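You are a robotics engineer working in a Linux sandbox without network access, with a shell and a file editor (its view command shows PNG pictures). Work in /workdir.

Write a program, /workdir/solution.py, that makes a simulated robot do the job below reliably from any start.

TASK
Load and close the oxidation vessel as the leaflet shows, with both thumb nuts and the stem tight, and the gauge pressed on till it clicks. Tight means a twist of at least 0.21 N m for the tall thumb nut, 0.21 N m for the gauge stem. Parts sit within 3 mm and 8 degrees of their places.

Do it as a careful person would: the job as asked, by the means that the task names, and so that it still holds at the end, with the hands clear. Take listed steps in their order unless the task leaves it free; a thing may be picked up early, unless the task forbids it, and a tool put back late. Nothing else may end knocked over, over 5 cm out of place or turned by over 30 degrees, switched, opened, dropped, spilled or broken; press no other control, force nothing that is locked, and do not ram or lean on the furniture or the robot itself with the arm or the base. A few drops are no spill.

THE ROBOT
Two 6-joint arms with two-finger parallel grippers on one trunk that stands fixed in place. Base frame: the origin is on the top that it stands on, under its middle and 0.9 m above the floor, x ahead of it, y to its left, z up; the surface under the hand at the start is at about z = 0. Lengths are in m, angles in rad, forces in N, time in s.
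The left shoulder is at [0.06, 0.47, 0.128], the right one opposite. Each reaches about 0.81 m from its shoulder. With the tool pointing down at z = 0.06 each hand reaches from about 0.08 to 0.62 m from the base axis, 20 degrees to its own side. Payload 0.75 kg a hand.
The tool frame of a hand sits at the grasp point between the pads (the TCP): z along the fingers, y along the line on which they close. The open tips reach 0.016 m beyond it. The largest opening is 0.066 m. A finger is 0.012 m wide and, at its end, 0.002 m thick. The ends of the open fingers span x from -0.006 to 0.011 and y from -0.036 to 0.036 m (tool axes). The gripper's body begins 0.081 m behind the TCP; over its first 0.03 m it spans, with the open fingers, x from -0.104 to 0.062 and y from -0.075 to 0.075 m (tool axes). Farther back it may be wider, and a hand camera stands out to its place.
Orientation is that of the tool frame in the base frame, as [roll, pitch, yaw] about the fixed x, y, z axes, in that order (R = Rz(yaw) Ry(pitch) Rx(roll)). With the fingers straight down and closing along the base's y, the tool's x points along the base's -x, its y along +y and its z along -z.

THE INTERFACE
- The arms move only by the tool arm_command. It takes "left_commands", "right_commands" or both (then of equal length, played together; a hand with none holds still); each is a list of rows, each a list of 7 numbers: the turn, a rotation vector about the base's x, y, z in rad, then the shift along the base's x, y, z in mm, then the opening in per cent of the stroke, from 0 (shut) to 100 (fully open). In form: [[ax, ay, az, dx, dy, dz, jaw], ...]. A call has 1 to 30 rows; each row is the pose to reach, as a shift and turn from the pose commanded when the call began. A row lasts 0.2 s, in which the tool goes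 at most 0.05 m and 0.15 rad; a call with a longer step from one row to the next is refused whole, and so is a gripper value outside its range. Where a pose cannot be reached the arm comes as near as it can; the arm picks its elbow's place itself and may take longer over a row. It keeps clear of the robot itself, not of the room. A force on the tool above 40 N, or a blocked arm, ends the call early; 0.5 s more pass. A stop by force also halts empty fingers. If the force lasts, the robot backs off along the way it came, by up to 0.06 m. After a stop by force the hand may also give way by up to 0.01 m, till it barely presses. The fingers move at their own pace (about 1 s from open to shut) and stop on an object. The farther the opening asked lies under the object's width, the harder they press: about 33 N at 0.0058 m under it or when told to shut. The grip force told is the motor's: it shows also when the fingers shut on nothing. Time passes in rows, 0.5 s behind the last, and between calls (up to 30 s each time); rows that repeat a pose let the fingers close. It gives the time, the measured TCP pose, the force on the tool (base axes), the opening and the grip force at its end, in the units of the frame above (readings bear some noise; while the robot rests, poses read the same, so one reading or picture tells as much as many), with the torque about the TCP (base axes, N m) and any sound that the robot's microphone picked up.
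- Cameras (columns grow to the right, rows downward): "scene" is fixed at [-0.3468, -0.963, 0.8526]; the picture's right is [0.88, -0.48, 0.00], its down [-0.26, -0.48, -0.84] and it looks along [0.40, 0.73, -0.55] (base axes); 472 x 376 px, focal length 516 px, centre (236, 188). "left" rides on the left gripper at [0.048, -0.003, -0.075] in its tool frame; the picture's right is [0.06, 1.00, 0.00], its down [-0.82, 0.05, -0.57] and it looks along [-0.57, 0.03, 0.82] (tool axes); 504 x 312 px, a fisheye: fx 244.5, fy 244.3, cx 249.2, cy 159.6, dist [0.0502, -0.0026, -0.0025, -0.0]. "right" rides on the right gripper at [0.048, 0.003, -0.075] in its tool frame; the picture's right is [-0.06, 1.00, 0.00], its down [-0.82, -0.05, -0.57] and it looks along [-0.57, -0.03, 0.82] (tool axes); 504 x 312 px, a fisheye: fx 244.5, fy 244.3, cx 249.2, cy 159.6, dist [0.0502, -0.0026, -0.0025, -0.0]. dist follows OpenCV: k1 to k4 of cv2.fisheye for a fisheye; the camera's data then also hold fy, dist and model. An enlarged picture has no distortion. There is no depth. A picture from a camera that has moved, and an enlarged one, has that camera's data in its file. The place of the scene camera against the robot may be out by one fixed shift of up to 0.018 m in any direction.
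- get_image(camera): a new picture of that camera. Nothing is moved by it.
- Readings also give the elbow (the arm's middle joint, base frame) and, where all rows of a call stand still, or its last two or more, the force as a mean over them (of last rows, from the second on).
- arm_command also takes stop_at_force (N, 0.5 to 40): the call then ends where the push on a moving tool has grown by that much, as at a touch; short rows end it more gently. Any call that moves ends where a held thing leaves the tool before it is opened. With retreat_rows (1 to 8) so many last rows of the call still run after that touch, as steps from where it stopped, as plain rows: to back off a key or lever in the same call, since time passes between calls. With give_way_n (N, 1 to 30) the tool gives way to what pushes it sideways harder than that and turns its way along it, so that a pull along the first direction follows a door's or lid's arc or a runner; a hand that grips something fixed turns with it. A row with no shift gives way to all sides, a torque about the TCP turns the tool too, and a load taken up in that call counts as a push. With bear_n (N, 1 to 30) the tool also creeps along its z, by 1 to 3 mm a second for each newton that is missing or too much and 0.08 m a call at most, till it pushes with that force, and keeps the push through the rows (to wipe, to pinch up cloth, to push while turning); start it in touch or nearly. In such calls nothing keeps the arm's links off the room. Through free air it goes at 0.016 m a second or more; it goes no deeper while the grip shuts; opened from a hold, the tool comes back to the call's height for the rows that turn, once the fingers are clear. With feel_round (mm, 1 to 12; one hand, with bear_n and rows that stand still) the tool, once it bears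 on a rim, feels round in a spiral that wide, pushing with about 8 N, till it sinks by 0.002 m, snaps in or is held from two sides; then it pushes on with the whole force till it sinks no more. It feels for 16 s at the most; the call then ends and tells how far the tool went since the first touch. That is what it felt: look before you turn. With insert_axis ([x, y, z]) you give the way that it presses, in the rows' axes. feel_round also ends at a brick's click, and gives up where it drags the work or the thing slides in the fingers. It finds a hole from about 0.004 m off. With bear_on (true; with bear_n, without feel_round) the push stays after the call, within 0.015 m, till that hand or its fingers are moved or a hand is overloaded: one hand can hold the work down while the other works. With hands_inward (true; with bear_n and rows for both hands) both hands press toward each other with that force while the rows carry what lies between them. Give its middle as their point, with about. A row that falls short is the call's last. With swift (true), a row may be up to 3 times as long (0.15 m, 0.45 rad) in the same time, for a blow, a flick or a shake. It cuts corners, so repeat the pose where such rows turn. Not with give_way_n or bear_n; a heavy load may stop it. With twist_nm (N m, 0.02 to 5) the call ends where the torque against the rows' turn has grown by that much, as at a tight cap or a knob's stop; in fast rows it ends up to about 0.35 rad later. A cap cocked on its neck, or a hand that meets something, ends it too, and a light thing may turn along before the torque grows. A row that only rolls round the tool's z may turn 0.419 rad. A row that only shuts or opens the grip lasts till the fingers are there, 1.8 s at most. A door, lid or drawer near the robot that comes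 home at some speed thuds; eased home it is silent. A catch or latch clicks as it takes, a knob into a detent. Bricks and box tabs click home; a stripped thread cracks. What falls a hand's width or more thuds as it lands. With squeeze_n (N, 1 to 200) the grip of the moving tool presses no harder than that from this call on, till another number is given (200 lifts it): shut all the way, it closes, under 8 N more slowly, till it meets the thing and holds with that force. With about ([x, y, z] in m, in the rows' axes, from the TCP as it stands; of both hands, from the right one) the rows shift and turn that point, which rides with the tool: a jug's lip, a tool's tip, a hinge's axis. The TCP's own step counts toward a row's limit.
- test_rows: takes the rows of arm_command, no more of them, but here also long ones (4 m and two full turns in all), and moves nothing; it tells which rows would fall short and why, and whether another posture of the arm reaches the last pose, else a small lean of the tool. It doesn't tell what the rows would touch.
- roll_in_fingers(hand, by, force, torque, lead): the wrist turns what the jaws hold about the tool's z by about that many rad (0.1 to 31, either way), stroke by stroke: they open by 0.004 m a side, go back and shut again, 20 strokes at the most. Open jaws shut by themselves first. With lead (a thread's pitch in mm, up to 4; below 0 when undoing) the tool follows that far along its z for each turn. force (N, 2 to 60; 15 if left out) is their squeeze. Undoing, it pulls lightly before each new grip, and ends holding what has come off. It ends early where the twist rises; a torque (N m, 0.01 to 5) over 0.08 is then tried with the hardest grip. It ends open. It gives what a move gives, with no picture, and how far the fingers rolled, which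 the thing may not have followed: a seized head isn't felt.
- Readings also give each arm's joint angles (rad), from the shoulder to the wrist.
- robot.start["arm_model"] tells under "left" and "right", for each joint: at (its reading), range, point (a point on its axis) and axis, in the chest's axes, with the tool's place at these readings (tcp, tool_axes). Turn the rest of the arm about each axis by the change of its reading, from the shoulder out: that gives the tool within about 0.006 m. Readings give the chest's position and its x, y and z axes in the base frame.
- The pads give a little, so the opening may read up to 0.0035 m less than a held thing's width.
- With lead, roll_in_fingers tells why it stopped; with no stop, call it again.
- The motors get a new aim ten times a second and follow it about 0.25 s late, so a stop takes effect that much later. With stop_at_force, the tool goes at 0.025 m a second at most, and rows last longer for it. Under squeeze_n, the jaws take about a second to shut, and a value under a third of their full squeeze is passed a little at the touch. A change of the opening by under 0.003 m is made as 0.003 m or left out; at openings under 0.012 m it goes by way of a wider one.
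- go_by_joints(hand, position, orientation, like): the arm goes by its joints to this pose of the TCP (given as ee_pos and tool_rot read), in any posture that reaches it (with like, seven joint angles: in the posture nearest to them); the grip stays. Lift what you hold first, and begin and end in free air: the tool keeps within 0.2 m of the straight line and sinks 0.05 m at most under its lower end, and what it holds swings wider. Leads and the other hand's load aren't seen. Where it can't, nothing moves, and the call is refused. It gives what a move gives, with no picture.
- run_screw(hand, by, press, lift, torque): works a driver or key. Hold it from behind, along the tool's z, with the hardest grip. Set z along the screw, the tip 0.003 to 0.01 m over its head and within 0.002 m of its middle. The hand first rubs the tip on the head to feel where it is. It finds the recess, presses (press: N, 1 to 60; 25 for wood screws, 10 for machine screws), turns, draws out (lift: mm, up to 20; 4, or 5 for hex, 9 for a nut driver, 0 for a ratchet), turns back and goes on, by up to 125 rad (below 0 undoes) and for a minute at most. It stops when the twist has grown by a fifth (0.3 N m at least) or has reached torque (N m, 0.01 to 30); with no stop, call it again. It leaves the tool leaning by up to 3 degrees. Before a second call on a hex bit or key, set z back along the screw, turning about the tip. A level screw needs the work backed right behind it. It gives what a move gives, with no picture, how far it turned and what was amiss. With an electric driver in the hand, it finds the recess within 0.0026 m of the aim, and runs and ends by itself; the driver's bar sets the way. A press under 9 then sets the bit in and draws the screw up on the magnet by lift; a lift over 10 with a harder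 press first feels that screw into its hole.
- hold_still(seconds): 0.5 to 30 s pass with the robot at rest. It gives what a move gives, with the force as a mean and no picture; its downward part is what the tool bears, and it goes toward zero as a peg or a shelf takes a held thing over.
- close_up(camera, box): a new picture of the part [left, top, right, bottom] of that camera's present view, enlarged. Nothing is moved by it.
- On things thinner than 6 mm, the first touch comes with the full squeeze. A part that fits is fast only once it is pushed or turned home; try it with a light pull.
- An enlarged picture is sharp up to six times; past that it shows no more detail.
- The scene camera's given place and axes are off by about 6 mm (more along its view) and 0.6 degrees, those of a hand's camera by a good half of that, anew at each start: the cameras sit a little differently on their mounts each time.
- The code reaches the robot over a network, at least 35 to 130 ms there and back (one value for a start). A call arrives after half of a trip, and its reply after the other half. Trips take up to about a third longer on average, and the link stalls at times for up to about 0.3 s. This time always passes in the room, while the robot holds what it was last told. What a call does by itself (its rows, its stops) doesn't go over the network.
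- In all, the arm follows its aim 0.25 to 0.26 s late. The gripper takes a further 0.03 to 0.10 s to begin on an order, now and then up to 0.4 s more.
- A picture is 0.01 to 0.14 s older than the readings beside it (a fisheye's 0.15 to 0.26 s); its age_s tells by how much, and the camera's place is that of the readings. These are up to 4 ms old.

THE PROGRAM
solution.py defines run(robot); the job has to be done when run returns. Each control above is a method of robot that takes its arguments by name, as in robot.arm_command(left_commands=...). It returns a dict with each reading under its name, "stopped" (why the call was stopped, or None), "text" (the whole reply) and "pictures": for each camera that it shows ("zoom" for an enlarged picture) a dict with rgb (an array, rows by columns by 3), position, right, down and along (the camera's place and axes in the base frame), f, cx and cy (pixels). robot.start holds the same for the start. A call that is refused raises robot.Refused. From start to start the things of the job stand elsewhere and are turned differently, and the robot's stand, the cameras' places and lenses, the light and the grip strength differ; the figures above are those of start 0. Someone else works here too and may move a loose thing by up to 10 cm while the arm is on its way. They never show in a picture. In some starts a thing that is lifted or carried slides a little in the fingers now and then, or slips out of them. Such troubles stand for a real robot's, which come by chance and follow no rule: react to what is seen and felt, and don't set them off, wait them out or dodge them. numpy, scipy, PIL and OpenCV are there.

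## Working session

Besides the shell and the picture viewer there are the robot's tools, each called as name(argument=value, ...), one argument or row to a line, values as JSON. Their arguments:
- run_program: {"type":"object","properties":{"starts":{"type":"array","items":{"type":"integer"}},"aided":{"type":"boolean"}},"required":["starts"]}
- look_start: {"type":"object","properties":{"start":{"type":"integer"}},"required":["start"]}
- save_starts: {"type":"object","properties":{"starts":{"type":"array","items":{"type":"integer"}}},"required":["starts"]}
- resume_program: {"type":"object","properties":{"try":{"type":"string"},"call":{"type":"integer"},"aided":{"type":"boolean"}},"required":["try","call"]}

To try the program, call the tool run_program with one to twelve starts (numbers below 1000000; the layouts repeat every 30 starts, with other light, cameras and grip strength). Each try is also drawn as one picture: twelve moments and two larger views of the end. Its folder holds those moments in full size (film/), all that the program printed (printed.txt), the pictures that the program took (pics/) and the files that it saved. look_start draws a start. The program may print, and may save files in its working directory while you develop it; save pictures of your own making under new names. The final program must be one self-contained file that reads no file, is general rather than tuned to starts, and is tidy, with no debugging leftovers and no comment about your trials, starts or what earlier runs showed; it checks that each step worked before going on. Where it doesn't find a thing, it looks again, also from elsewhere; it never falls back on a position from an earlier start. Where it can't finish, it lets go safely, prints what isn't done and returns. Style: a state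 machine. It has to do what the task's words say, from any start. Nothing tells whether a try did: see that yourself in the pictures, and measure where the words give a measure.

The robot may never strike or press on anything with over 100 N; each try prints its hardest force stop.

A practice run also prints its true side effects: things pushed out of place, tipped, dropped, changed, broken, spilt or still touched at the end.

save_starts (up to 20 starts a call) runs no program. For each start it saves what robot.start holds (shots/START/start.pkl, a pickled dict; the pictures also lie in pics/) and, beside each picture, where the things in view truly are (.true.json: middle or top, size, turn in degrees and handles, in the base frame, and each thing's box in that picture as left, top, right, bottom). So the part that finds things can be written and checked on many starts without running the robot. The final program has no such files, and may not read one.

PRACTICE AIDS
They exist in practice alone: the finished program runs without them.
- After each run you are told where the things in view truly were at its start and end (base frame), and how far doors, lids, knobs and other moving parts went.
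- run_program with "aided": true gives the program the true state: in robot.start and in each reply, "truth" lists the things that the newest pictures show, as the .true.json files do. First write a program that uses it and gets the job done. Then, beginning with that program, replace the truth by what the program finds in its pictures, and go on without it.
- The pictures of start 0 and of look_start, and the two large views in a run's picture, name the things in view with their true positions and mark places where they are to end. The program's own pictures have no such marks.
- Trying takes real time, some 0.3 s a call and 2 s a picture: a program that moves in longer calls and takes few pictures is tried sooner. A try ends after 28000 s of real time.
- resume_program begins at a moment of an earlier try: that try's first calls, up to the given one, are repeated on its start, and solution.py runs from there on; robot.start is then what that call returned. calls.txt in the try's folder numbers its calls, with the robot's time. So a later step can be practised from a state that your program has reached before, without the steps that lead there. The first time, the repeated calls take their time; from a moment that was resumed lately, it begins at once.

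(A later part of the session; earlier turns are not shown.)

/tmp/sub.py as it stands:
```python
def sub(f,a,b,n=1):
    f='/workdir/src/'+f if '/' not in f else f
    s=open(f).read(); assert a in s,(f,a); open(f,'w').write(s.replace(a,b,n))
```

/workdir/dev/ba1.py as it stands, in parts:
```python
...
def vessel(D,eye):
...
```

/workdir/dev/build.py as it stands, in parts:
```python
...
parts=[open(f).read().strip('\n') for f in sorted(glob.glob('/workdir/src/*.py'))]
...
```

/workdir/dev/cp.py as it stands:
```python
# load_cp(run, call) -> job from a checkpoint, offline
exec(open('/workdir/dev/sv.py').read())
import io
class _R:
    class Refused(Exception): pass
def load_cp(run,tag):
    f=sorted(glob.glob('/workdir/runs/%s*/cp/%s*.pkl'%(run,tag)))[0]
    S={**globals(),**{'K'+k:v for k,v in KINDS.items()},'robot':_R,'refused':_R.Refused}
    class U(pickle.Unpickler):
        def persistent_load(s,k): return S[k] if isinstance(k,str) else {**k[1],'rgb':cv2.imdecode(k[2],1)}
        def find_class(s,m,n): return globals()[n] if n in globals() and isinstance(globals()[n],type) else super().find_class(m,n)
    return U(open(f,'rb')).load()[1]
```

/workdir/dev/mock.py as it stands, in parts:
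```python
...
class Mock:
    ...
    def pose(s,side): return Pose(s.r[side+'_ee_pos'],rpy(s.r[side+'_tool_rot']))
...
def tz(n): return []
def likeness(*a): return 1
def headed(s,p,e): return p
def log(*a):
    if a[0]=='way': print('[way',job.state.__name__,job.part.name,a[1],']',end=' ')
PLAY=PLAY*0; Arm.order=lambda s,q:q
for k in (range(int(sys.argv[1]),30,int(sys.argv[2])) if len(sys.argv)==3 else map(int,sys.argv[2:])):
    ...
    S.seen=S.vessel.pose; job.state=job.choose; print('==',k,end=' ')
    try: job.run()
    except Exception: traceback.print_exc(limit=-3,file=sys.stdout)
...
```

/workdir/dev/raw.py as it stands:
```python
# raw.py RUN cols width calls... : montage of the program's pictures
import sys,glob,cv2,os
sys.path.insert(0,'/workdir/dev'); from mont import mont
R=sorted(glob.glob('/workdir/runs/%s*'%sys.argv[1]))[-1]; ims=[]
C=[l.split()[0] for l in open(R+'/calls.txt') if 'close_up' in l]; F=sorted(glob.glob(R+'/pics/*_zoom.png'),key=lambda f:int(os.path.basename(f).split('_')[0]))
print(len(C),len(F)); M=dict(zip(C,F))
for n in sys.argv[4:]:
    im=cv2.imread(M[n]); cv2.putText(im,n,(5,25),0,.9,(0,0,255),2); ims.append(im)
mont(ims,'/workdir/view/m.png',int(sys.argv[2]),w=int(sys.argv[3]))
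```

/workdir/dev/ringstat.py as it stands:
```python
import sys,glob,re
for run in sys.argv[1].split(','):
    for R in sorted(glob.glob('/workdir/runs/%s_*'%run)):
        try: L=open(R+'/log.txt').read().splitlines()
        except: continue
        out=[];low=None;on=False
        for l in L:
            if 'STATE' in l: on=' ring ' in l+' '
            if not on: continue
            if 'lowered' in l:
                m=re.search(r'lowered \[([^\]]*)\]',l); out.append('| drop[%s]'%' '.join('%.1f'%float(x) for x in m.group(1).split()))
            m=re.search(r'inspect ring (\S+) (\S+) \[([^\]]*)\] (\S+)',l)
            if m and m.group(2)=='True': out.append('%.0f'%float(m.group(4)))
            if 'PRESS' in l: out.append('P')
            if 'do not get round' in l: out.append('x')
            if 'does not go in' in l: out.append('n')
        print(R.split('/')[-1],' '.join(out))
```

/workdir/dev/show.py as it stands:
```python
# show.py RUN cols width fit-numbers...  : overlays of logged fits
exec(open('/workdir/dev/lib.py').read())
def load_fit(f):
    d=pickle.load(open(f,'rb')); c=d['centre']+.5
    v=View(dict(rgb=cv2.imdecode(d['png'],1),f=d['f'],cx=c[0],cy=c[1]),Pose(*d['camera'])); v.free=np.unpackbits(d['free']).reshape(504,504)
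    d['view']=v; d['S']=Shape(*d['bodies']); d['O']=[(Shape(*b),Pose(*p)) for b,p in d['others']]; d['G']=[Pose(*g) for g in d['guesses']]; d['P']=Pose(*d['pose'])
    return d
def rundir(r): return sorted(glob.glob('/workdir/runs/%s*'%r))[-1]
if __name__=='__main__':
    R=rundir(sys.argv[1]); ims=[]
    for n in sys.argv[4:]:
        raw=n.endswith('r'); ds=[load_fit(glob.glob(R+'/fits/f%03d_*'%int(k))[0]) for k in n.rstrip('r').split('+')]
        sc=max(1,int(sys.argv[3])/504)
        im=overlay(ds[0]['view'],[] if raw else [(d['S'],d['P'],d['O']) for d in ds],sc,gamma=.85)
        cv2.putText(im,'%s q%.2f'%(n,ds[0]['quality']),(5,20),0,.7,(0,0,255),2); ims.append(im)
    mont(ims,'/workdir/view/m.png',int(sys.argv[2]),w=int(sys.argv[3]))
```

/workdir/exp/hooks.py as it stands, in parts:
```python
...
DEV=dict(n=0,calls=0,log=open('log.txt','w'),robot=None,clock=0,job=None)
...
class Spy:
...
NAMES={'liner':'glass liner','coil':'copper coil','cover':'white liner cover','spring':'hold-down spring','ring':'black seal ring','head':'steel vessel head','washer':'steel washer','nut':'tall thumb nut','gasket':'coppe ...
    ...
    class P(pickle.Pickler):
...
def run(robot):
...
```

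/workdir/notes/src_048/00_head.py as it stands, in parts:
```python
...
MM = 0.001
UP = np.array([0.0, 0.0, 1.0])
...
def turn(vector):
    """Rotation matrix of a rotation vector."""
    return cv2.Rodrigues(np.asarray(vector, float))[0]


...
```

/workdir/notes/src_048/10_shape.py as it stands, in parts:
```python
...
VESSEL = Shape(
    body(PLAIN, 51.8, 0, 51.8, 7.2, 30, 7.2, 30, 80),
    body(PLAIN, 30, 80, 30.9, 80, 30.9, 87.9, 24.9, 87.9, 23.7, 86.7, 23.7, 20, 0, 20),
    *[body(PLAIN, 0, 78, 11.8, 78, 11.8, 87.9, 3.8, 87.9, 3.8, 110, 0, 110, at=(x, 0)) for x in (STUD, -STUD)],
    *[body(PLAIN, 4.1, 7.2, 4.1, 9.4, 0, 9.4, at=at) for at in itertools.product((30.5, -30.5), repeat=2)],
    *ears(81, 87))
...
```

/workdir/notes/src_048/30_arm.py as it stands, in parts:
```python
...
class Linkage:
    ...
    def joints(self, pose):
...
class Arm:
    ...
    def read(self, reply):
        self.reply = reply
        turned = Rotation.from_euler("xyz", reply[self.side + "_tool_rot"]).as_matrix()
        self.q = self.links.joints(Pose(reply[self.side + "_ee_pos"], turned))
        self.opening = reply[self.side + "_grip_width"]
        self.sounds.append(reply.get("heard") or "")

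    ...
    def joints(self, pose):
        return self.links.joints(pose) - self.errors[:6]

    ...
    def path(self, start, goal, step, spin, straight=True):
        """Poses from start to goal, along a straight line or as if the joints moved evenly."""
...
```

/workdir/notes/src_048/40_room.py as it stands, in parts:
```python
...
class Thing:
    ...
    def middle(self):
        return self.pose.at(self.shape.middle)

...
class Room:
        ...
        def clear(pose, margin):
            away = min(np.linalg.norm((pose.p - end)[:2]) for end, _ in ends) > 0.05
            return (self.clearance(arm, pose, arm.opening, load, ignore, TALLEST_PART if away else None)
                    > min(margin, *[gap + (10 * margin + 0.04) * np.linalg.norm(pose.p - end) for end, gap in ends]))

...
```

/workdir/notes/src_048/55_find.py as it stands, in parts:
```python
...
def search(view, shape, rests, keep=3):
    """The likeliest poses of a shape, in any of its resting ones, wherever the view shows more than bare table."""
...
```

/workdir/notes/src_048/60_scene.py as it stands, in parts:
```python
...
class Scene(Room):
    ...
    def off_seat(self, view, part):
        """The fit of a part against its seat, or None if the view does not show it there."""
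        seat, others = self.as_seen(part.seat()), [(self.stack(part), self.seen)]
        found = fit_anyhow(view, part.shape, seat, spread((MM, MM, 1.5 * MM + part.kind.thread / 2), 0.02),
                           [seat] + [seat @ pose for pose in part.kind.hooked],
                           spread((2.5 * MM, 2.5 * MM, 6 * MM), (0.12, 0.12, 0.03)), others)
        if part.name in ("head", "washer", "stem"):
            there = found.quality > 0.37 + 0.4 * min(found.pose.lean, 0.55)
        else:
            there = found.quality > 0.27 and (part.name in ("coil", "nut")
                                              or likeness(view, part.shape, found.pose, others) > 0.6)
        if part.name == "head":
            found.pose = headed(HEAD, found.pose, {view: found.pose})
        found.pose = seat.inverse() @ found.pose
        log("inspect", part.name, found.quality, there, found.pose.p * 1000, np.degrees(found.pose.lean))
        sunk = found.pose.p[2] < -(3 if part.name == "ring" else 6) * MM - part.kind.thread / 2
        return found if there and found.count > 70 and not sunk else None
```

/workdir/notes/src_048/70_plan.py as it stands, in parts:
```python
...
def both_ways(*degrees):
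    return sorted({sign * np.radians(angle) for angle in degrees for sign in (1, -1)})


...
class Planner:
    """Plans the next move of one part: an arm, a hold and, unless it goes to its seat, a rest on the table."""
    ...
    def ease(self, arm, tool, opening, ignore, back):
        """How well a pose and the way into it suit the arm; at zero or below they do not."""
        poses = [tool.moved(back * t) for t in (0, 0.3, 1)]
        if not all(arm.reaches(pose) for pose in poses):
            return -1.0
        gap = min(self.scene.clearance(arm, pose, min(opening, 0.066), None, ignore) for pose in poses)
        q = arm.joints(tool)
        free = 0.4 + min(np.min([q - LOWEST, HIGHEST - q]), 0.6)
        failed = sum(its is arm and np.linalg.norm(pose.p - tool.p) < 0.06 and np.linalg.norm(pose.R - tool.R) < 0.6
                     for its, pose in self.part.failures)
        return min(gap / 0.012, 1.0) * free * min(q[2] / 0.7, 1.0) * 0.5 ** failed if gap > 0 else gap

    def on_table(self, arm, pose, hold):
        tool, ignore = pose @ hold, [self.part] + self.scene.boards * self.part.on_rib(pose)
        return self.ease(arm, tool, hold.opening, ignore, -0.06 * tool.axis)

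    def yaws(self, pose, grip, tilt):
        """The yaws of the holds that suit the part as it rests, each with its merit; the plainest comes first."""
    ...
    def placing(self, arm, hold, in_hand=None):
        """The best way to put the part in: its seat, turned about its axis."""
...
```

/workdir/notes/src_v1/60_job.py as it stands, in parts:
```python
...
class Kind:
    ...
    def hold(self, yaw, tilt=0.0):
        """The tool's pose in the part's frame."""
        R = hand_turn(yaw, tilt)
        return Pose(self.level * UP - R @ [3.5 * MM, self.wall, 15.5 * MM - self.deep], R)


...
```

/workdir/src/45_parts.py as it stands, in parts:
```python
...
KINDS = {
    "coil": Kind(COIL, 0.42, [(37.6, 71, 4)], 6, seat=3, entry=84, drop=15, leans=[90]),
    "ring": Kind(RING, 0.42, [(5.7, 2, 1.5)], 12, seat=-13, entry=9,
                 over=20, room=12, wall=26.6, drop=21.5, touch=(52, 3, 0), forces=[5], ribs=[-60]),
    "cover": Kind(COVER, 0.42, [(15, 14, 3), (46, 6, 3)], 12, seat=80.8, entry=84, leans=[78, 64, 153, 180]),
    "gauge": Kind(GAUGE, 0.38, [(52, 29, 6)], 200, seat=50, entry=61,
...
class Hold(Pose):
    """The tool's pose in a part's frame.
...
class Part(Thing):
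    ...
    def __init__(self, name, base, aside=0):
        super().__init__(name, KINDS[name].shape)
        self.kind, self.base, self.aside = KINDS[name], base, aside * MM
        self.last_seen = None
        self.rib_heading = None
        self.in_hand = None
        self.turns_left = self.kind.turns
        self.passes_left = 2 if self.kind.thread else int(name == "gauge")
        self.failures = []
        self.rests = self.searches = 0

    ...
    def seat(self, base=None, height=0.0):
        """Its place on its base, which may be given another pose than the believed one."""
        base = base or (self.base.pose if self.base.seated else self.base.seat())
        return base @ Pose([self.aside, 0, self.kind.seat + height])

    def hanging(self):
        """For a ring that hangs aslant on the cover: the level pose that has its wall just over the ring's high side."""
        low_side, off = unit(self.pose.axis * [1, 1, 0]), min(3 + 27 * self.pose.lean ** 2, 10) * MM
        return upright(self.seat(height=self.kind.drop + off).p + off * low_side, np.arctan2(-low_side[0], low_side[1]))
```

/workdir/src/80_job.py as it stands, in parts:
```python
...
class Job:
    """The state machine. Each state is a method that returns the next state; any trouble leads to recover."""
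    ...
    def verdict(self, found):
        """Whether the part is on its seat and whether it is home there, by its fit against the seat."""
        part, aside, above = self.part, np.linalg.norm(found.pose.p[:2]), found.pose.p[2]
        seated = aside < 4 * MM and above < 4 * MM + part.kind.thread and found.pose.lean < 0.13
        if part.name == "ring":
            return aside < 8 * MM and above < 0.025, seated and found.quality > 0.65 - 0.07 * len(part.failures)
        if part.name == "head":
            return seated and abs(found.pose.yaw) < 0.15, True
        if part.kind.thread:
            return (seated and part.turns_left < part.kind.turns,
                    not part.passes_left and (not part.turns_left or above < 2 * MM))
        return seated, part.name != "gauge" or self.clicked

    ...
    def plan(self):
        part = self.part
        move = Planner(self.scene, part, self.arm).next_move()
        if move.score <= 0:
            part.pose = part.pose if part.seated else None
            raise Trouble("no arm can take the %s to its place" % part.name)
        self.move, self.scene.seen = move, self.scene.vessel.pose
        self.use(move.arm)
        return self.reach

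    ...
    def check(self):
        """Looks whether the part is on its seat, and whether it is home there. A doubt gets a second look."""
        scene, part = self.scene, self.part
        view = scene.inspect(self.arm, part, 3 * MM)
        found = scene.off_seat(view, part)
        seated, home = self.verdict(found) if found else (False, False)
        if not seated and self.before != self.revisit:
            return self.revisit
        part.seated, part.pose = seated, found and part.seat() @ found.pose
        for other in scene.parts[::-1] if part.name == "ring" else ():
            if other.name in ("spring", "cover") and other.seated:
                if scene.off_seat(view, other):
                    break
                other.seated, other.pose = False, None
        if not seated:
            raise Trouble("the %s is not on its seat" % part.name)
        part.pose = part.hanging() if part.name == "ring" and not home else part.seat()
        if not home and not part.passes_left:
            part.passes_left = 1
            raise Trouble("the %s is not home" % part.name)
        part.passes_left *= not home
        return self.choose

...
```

```bash
cd /workdir && export OMP_NUM_THREADS=1 OPENBLAS_NUM_THREADS=1; head -20 /tmp/m0.txt | cut -c1-200; cat > /tmp/l0.py <<'EOF'
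src=open('/workdir/dev/mock.py').read().replace("def log(*a):","def log(*a):\n    return\ndef log2(*a):")
src=src.replace("    try: job.run()","""    _plan=Job.plan
    def plan(self):
        p=self.part
        try: r=_plan(self)
        except Trouble:
            print('FAIL',p.name,p.last_seen.p.round(3),np.degrees(p.last_seen.lean)); p.pose=p.last_seen; globals()['J']=self; raise SystemExit
        m=self.move; print(p.name,'%.2f'%m.score,m.arm.side,m.hold.grip,round(np.degrees(m.hold.tilt)),p.pose.p.round(3),m.rest and (m.rest.p.round(3),round(np.degrees(m.rest.lean))))
        return r
    plan.__name__='plan'; Job.plan=plan
    try: job.run()
    except SystemExit: break""")
exec(src)
p=J.part; P=Planner(J.scene,p,J.arm); pose=p.pose
print('vessel',J.scene.vessel.pose.p,'seat',p.seat().p,'axis',pose.axis)
for t in J.scene.things:
    if t.pose and not t.seated: print(t.name,t.middle.round(3))
print('stands',len(P.stands),'spots',len(P.spots))
for arm in J.arms:
    print(arm.side,'placing',P.placing(arm,Hold(p.kind,p.kind.grips[0],np.pi/2,0)).score)
    for tilt in both_ways(36,44,52,60,70,90,105,120):
        print(round(np.degrees(tilt)),[round(P.on_table(arm,pose,Hold(p.kind,p.kind.grips[0],y,tilt)),4) for y,m in P.yaws(pose,p.kind.grips[0],tilt)])
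EOF
python3 /tmp/l0.py 0 0 0 2>&1 | tail -70
```

```text
== 0 plan: no arm can take the nut to its place
plan: no arm can take the nut to its place
plan: no arm can take the nut to its place
plan: no arm can take the nut to its place
plan: no arm can take the nut to its place
plan: no arm can take the nut to its place
plan: no arm can take the nut to its place
plan: no arm can take the nut to its place
plan: no arm can take the nut to its place
plan: no arm can take the nut to its place
Not done: nut, nut, gasket, stem, gauge
   sim 315 s, 130 moves, 85 pics, cpu 16
== 1 The vessel is loaded and closed.
   sim 943 s, 414 moves, 160 pics, cpu 33
== 2 [way carry cover 0.005 ] The vessel is loaded and closed.
   sim 937 s, 409 moves, 155 pics, cpu 35
== 3 The vessel is loaded and closed.
   sim 895 s, 399 moves, 155 pics, cpu 23
== 4 The vessel is loaded and closed.
   sim 953 s, 414 moves, 155 pics, cpu 50
== 0 liner 0.93 right (46, 78, 6) 0 [ 0.369 -0.109 -0.001] None
coil 0.77 left (37.6, 71, 4) 0 [ 0.3    0.116 -0.003] None
cover 0.81 left (15, 14, 3) 0 [ 0.443  0.245 -0.001] None
spring 0.75 left (22.4, 11, 4) 0 [ 0.161  0.305 -0.001] None
ring 0.96 left (5.7, 2, 1.5) 0 [0.08  0.218 0.017] None
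head 0.80 right (56, 26, 10) 0 [ 0.278 -0.344 -0.   ] None
washer 0.43 left (20, 1, 3.5) 0 [0.082 0.099 0.016] None
washer 0.33 left (20, 1, 3.5) -15 [0.081 0.149 0.016] None
FAIL nut [ 0.077 -0.058  0.013] 92.48937672339368
vessel [ 0.2401 -0.0268  0.    ] seat [0.2401 0.0352 0.102 ] axis [ 0.1163  0.9923 -0.0434]
trunk [0.   0.   0.32]
rib board [0.081 0.159 0.008]
peg board [ 0.108 -0.15   0.011]
arm base [0.06  0.47  0.088]
arm base [ 0.06  -0.47   0.088]
nut [ 0.079 -0.038  0.012]
nut [ 0.329 -0.038  0.011]
gasket [ 0.11  -0.162  0.017]
stem [ 0.329 -0.194  0.011]
gauge [ 0.216 -0.133  0.02 ]
stands 192 spots 16
left placing 0.9885156130270043
-120 [-1.0, -1.0, -1.0, -1.0, -1.0]
-105 [-1.0, np.float64(-0.0075), -1.0, -1.0, -1.0]
-90 [-1.0, np.float64(-0.0087), -1.0, np.float64(-0.0201), np.float64(-0.0725)]
-70 [np.float64(-0.03), np.float64(-0.0095), -1.0, np.float64(-0.0118), np.float64(-0.052)]
-60 [-1.0, np.float64(-0.0093), -1.0, np.float64(-0.0127), np.float64(-0.0492)]
-52 [-1.0, np.float64(-0.008), -1.0, np.float64(-0.0132), np.float64(-0.0455)]
-44 [-1.0, np.float64(-0.0132), -1.0, np.float64(-0.024), -1.0]
-36 [-1.0, -1.0, -1.0, -1.0, -1.0]
36 [-1.0, -1.0, -1.0, -1.0, -1.0]
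44 [-1.0, np.float64(-0.0063), -1.0, np.float64(-0.0143), -1.0]
52 [-1.0, np.float64(-0.0082), -1.0, np.float64(-0.014), np.float64(-0.0495)]
60 [np.float64(-0.0246), np.float64(-0.0082), np.float64(-0.0411), np.float64(-0.0134), np.float64(-0.052)]
70 [np.float64(-0.0303), np.float64(-0.0094), np.float64(-0.0453), np.float64(-0.0148), np.float64(-0.0495)]
90 [np.float64(-0.0288), np.float64(-0.0091), np.float64(-0.0453), np.float64(-0.0201), np.float64(-0.0695)]
105 [np.float64(-0.0227), np.float64(-0.0081), np.float64(-0.0418), -1.0, np.float64(-0.0691)]
120 [-1.0, -1.0, -1.0, -1.0, -1.0]
right placing 0.5153430854486953
-120 [np.float64(-0.0202), np.float64(-0.0038), np.float64(-0.0353), np.float64(-0.0181), np.float64(-0.0353)]
-105 [np.float64(-0.0269), np.float64(-0.0075), np.float64(-0.0404), np.float64(-0.0111), np.float64(-0.0527)]
-90 [np.float64(-0.0287), np.float64(-0.0087), np.float64(-0.0444), np.float64(-0.0201), np.float64(-0.0726)]
-70 [np.float64(-0.03), np.float64(-0.0095), np.float64(-0.0458), np.float64(-0.0118), np.float64(-0.0634)]
-60 [-1.0, -1.0, -1.0, -1.0, -1.0]
-52 [-1.0, -1.0, -1.0, -1.0, -1.0]
-44 [-1.0, -1.0, -1.0, -1.0, -1.0]
-36 [-1.0, -1.0, -1.0, -1.0, -1.0]
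36 [-1.0, -1.0, -1.0, -1.0, -1.0]
44 [-1.0, -1.0, -1.0, -1.0, -1.0]
52 [-1.0, -1.0, -1.0, -1.0, -1.0]
60 [-1.0, -1.0, -1.0, -1.0, -1.0]
70 [-1.0, -1.0, -1.0, -1.0, np.float64(-0.0678)]
90 [-1.0, -1.0, np.float64(-0.0453), np.float64(-0.0201), np.float64(-0.0695)]
105 [-1.0, np.float64(-0.0081), np.float64(-0.0418), np.float64(-0.0115), np.float64(-0.0483)]
120 [-1.0, np.float64(-0.002), np.float64(-0.029), np.float64(-0.0191), np.float64(-0.0297)]
```

```bash
cd /workdir && export OMP_NUM_THREADS=1 OPENBLAS_NUM_THREADS=1; grep -h -E "PLAN|TROUBLE|STATE plan" runs/048_start150/log.txt | sed -e 's/  */ /g' | cut -c1-170 | sed -n '17,34p'; cat >> /tmp/l0.py <<'EOF'
print('ends')
for arm in J.arms:
    for tilt in both_ways(90):
        print(arm.side,round(np.degrees(tilt)),[round(float(P.on_table(arm,pose,Hold(p.kind,p.kind.ends[0],y,tilt))),4) for y,m in P.yaws(pose,p.kind.ends[0],tilt)])
for tilt in both_ways(120,128,135):
    print(round(np.degrees(tilt)),[round(float(P.on_table(arm,pose,Hold(p.kind,p.kind.grips[0],y,tilt))),4) for y,m in P.yaws(pose,p.kind.grips[0],tilt)])
EOF
python3 /tmp/l0.py 0 0 0 2>&1 | tail -11; diff notes/src_045/40_room.py src/40_room.py
```

```text
[242 474] PLAN 0.40 right (20, 1, 3.5) tilt 0 [ 1.54 0.48 0.61 -0.02 1.44 -1.81] None
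[273 524] STATE plan washer right
[274 528] PLAN 0.44 left (20, 1, 3.5) tilt 0 [-1.48 1.28 1.96 -0.04 0.88 -1.51] None
[295 561] STATE plan nut left
[296 571] PLAN 0.33 right (27.8, 34, 4) tilt 105 [0.82 0.62 1.02 0.52 1.4 0.55] (array([360.57, -96.98, 10.41]), np.float64(84.0))
[315 603] STATE plan nut right
[316 611] PLAN 0.75 left (27.8, 34, 4) tilt -44 [-0.84 0.61 1.05 -0.82 0.84 -1.76] (array([365. , 72.41, 0. ]), np.float64(0.0))
[337 648] STATE plan nut left
[337 648] PLAN 0.96 left (27.8, 34, 4) tilt 0 [-0.9 0.78 1.1 -0.04 1.25 -2.27] None
[401 773] STATE plan nut left
[403 788] PLAN 0.10 right (27.8, 34, 4) tilt 128 [1.41 1.14 1.98 1.04 0.3 2.28] (array([ 294.43, -321.98, 10.41]), np.float64(84.0))
[421 821] STATE plan nut right
[421 821] PLAN 0.76 right (27.8, 34, 4) tilt -60 [ 0.91 1.16 1.9 -0.38 1.13 -0.66] (array([ 265. , -177.59, 0. ]), np.float64(0.0))
[444 869] STATE plan nut right
[444 869] PLAN 0.99 right (27.8, 34, 4) tilt 0 [ 0.96 1.2 1.79 -0.02 0.98 2.07] None
[508 1006] STATE plan nut right
[508 1006] PLAN 0.99 right (27.8, 34, 4) tilt 0 [ 1.14 1.15 1.35 -0.02 1.38 -2.25] None
[536 1047] STATE plan nut right
ends
left -90 [-0.0158, -0.0199, -0.0381, -0.0272, -0.062]
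left 90 [-0.029, -0.0195, -0.0444, -0.0117, -0.0605]
right -90 [-0.0158, -0.0199, -0.0381, -0.0272, -0.062]
right 90 [-0.029, -0.0195, -0.0444, -0.0117, -0.0592]
-135 [-1.0, -1.0, -0.0177, -1.0, -0.0264]
-128 [-1.0, -1.0, -0.025, -0.0222, -0.0292]
-120 [-0.0202, -0.0038, -0.0353, -0.0181, -0.0353]
120 [-1.0, -0.002, -0.029, -0.0191, -0.0297]
128 [-1.0, -1.0, -0.0196, -0.0235, -0.0243]
135 [-1.0, -1.0, -0.0138, -1.0, -0.0197]
74,75c74,76
<         spare = np.r_[np.zeros(len(fine)), np.full(len(HAND_BODY), 0.006), np.full(len(forearm), 0.05)]
<         points = np.vstack([pose.at(np.vstack([fine, HAND_BODY])), forearm])
---
>         hand = np.vstack([fine, HAND_BODY])
>         spare = np.r_[np.clip(-0.1 * hand[:, 2], 0, 0.006), np.full(len(forearm), 0.05)]
>         points = np.vstack([pose.at(hand), forearm])
```

```bash
cd /workdir && export OMP_NUM_THREADS=1 OPENBLAS_NUM_THREADS=1; python3 - <<'EOF'
exec(open('/tmp/sub.py').read())
sub('45_parts.py', "self.rests = self.searches = 0", "self.rests = self.searches = self.dead_ends = 0")
sub('70_plan.py', '''        """How well a pose and the way into it suit the arm; at zero or below they do not."""''', '''        """How well a pose and the way into it suit the arm; at zero or below they do not.

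        Each plan that comes to nothing makes the next one do with less room.
        """''')
sub('70_plan.py', '''for pose in poses)
        q = arm.joints(tool)''', '''for pose in poses)
        gap += min(2 * self.part.dead_ends, 5) * MM
        q = arm.joints(tool)''')
sub('80_job.py', '''            part.pose = part.pose if part.seated else None
''', '''            part.pose = part.pose if part.seated else None
            part.dead_ends += 1
''')
EOF
python3 dev/mock.py 0 0 0 2>&1 | head -8
cat > /tmp/t152.py <<'EOF'
exec(open('/workdir/dev/cp.py').read())
exec(open('/workdir/dev/show.py').read().split('\n',2)[2].split("if __name__")[0])
def log(*a): print('  ',*a)
for run,tag,fitname in (('048_start152','0342_check','f190_mix'),('048_start152','0316_check','f175_mix'),('048_start148','0216_check','f130_mix')):
    R='/workdir/runs/'+run; job=load_cp(run,tag); d=load_fit(R+'/fits/%s.pkl'%fitname); sc=job.scene; sc.seen=d['P']; v=d['view']; p=job.part
    print(run,tag,[q.seated for q in sc.parts[:5]])
    found=sc.off_seat(v,p); p.seated,p.pose=bool(found),found and p.seat()@found.pose
    for q in (sc.parts[3],sc.parts[2]):
        print(q.name,bool(sc.off_seat(v,q)))
    if found: h=p.hanging(); print((h.p-p.seat().p)*1000,np.degrees(h.yaw),p.pose.axis,h.R[:,1])
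EOF
python3 /tmp/t152.py
```

```text
== 0 plan: no arm can take the nut to its place
The vessel is loaded and closed.
   sim 977 s, 430 moves, 167 pics, cpu 44
== 0 plan: no arm can take the nut to its place
The vessel is loaded and closed.
   sim 977 s, 430 moves, 167 pics, cpu 46
048_start152 0342_check [np.True_, np.True_, np.True_, False, np.True_]
   inspect ring 0.3439275146949525 False [ 2.6496 -3.7491  4.1854] 31.46336104552498
   inspect spring 0.5483526824889573 True [-0.3301  2.0155 -4.6779] 3.662328612461205
spring True
   inspect cover 0.5575862043994686 False [ 0.3134  1.0475 -1.4895] 0.09012632074653293
cover False
048_start152 0316_check [np.True_, np.True_, np.True_, np.True_, np.True_]
   inspect ring 0.6323098360713935 True [-0.4697  0.104  14.0539] 31.284649829702367
   inspect spring 0.19099755727298717 False [-1.2522 -0.8481 -0.4047] 0.16666076281720277
spring False
   inspect cover 0.554450464781729 True [-0.0169 -0.006  -0.1784] 0.08692668528536888
cover True
[-4.6835  8.8354 31.5   ] 27.927155272148138 [-0.2432  0.4588  0.8546] [-0.4683  0.8835  0.    ]
048_start148 0216_check [np.True_, np.True_, np.True_, np.True_, np.True_]
   inspect ring 0.6820583666641954 True [-1.9804 -1.2483 15.3524] 34.051260084365424
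   inspect spring 0.6770573729481986 True [-0.1663 -0.3967 -0.865 ] 1.1559714331672086
spring True
   inspect cover 0.5868875418605595 True [0.0923 0.0795 0.4734] 0.3411508975612633
cover True
[ 5.5318 -8.3306 31.5   ] -146.41470318279943 [ 0.3097 -0.4665  0.8285] [ 0.5532 -0.8331  0.    ]
```

```bash
cd /workdir && export OMP_NUM_THREADS=1 OPENBLAS_NUM_THREADS=1; cat > dev/t_under.py <<'EOF'
# verdicts on spring and cover in all pictures of ring and spring checks
exec(open('/workdir/dev/cp.py').read())
exec(open('/workdir/dev/show.py').read().split('\n',2)[2].split("if __name__")[0])
import re
INFO=[]
def log(*a):
    if a[0]=='inspect': INFO.append('%s q%.2f %s z%.1f'%(a[1],a[2],a[3],a[4][2]))
runs=sorted(glob.glob('/workdir/runs/04[01358]_start*')); N=collections.Counter()
for R in runs[int(sys.argv[1])::int(sys.argv[2])]:
    L=open(R+'/log.txt').read()
    for cp in sorted(glob.glob(R+'/cp/*_check_ring.pkl')+glob.glob(R+'/cp/*_check_spring.pkl')):
        n=int(os.path.basename(cp)[:4]); m=re.search(r'\[%d \d+\] +(f\d+_(mix|VESSEL))'%(n+1),L)
        if not m: continue
        try: job=load_cp(os.path.basename(R),'%04d_check'%n)
        except Exception as e: print(e); continue
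        d=load_fit(R+'/fits/%s.pkl'%m.group(1)); sc=job.scene; sc.seen=d['P']; v=d['view']; p=job.part; INFO.clear()
        for q in sc.parts: q.kind=KINDS[q.name]; q.shape=q.kind.shape
        found=sc.off_seat(v,p); p.seated,p.pose=bool(found),found and p.seat()@found.pose
        res=tuple(bool(sc.off_seat(v,q)) for q in (sc.parts[2],sc.parts[3]) if q is not p)
        N[p.name,res]+=1
        if not all(res): print(os.path.basename(R),n,p.name,res,INFO,[(t['centre']) for k in ('cover','spring') for t in d['truth'].get(NAMES[k],[])],flush=True)
print(N)
EOF
(python3 dev/t_under.py 0 2 > /tmp/u0.txt 2>&1 &); python3 dev/t_under.py 1 2 > /tmp/u1.txt 2>&1; sleep 8; cat /tmp/u0.txt /tmp/u1.txt | cut -c1-260; python3 dev/raw.py 048_start152 3 500 317 343 300
```

```text
041_start106 227 ring (False, True) ['ring q0.79 True z-0.6', 'cover q0.64 False z0.3', 'spring q0.53 True z-1.2'] [[0.29, -0.029, 0.11], [0.291, -0.029, 0.118]]
041_start110 267 ring (False, True) ['ring q0.81 True z-1.5', 'cover q0.50 False z-0.7', 'spring q0.42 True z-0.5'] [[0.34, -0.028, 0.11], [0.34, -0.028, 0.118]]
043_start114 203 ring (False, True) ['ring q0.88 True z-1.0', 'cover q0.64 False z-0.4', 'spring q0.55 True z-1.5'] [[0.34, -0.029, 0.11], [0.341, -0.03, 0.118]]
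043_start122 164 spring (False,) ['spring q0.53 True z0.7', 'cover q0.63 False z0.6'] [[0.289, 0.019, 0.11], [0.29, 0.019, 0.118]]
043_start124 190 spring (False,) ['spring q0.40 True z-0.6', 'cover q0.38 False z0.4'] [[0.291, 0.02, 0.11], [0.291, 0.019, 0.118]]
043_start124 221 ring (False, True) ['ring q0.69 True z11.4', 'cover q0.50 False z-0.0', 'spring q0.33 True z0.0'] [[0.29, 0.02, 0.11], [0.29, 0.02, 0.118]]
045_start137 166 spring (False,) ['spring q0.52 True z-0.1', 'cover q0.55 False z0.2'] [[0.29, 0.021, 0.11], [0.29, 0.021, 0.118]]
045_start137 188 ring (False, True) ['ring q0.62 True z15.5', 'cover q0.52 False z2.4', 'spring q0.40 True z-0.7'] [[0.29, 0.02, 0.11], [0.29, 0.02, 0.118]]
045_start144 221 ring (False, True) ['ring q0.86 True z-1.0', 'cover q0.64 False z-0.7', 'spring q0.55 True z-1.6'] [[0.34, -0.029, 0.11], [0.34, -0.03, 0.118]]
040_start91 174 spring (False,) ['spring q0.46 True z-0.7', 'cover q0.50 False z-1.0'] [[0.24, -0.029, 0.11], [0.241, -0.029, 0.118]]
043_start121 236 ring (False, True) ['ring q0.88 True z-2.0', 'cover q0.65 False z-1.6', 'spring q0.57 True z-1.0'] [[0.24, -0.028, 0.11], [0.24, -0.029, 0.118]]
045_start134 233 ring (False, True) ['ring q0.85 True z-0.8', 'cover q0.61 False z-0.3', 'spring q0.52 True z-0.6'] [[0.339, -0.029, 0.11], [0.339, -0.029, 0.118]]
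045_start138 181 ring (False, True) ['ring q0.92 True z-1.3', 'cover q0.53 False z-0.3', 'spring q0.42 True z-0.0'] [[0.289, 0.119, 0.11], [0.289, 0.119, 0.118]]
045_start142 178 spring (False,) ['spring q0.54 True z-1.0', 'cover q0.55 False z-0.5'] [[0.24, 0.07, 0.11], [0.24, 0.07, 0.118]]
045_start145 159 spring (False,) ['spring q0.55 True z0.4', 'cover q0.60 False z-0.2'] [[0.291, 0.019, 0.11], [0.291, 0.019, 0.118]]
048_start144 192 ring (False, True) ['ring q0.85 True z-1.5', 'cover q0.64 False z-1.1', 'spring q0.57 True z-1.9'] [[0.339, -0.029, 0.11], [0.339, -0.029, 0.118]]
048_start147 209 ring (True, False) ['ring q0.80 True z-2.5', 'cover q0.44 True z-1.1', 'spring q0.49 True z-6.6'] [[0.339, 0.069, 0.11], [0.339, 0.069, 0.118]]
048_start153 191 ring (False, True) ['ring q0.78 True z-0.6', 'cover q0.54 False z-0.0', 'spring q0.47 True z-0.5'] [[0.34, -0.029, 0.11], [0.339, -0.03, 0.118]]
Counter({('ring', (True, True)): 41, ('spring', (True,)): 27, ('ring', (False, True)): 5, ('spring', (False,)): 3, ('ring', (True, False)): 1})
208 208
```

View /workdir/view/m.png

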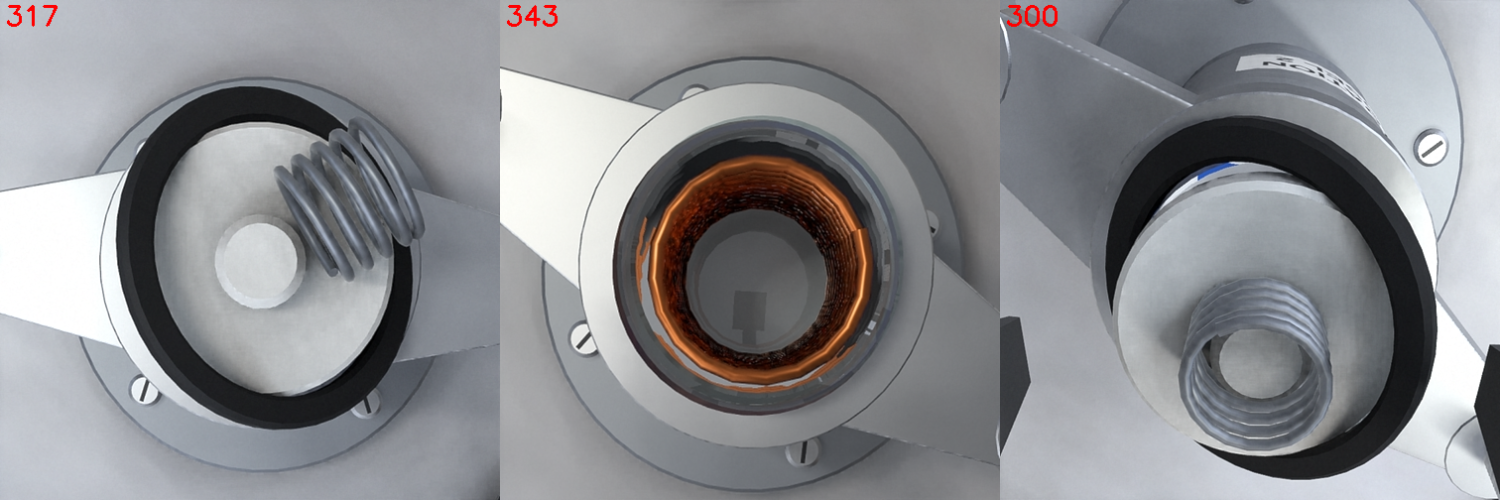

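```bash
cd /workdir && python3 - <<'EOF'
exec(open('/tmp/sub.py').read())
sub('80_job.py', '''        for other in scene.parts[::-1] if part.name == "ring" else ():
            if other.name in ("spring", "cover") and other.seated:
                if scene.off_seat(view, other):
                    break
                other.seated, other.pose = False, None
''', '''        if part.name == "ring":
            scene.check_round(view, part)
''')
sub('60_scene.py', '''        return found if there and found.count > 70 and not sunk else None''', '''        return found if there and found.count > 70 and not sunk else None

    def check_round(self, view, ring):
        """Notes what the work on the ring has knocked off. Ring and spring in their places vouch for the cover."""
        for part in self.parts[::-1]:
            if part.name in ("spring", "cover") and part.seated:
                if not self.off_seat(view, part):
                    part.seated, part.pose = False, None
                elif ring.seated:
                    break''')
EOF
cat > exp/e51.py <<'EOF'
def prepare(job):
    align=Job.align; rng=np.random.default_rng(int(abs(job.arms[0].q[0])*1e6)%100000)
    def offset_align(self):
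        if self.part.name=='ring' and not self.part.failures:
            self.lead=2.3*MM*turn(rng.uniform(0,6.3)*UP)[:,0]; log('LEAD',self.lead*1000)
        return align(self)
    offset_align.__name__='align'; Job.align=offset_align
    DEV['until']=lambda job,name: job.part and job.part.name=='head'
EOF
export OMP_NUM_THREADS=1 OPENBLAS_NUM_THREADS=1
sed -e "s/^def likeness(\*a): return 1/def likeness(*a): return 1\n_v=Job.verdict\ndef verdict(s,f):\n    r=_v(s,f)\n    if s.part.name=='ring' and not s.part.failures: f.pose=Pose(f.pose.p+0.014*UP,turn([0.45,0.1,0])); return True,False\n    return r\nJob.verdict=verdict/" dev/mock.py > /tmp/mock_ring.py; python3 /tmp/mock_ring.py 0 2 28 2>&1 | tail; python3 dev/build.py exp/hooks.py exp/e51.py
```

```text
== 2 [way carry cover 0.005 ] check: the ring is not home
The vessel is loaded and closed.
   sim 936 s, 411 moves, 155 pics, cpu 44
== 28 check: the ring is not home
The vessel is loaded and closed.
   sim 903 s, 407 moves, 155 pics, cpu 40
```

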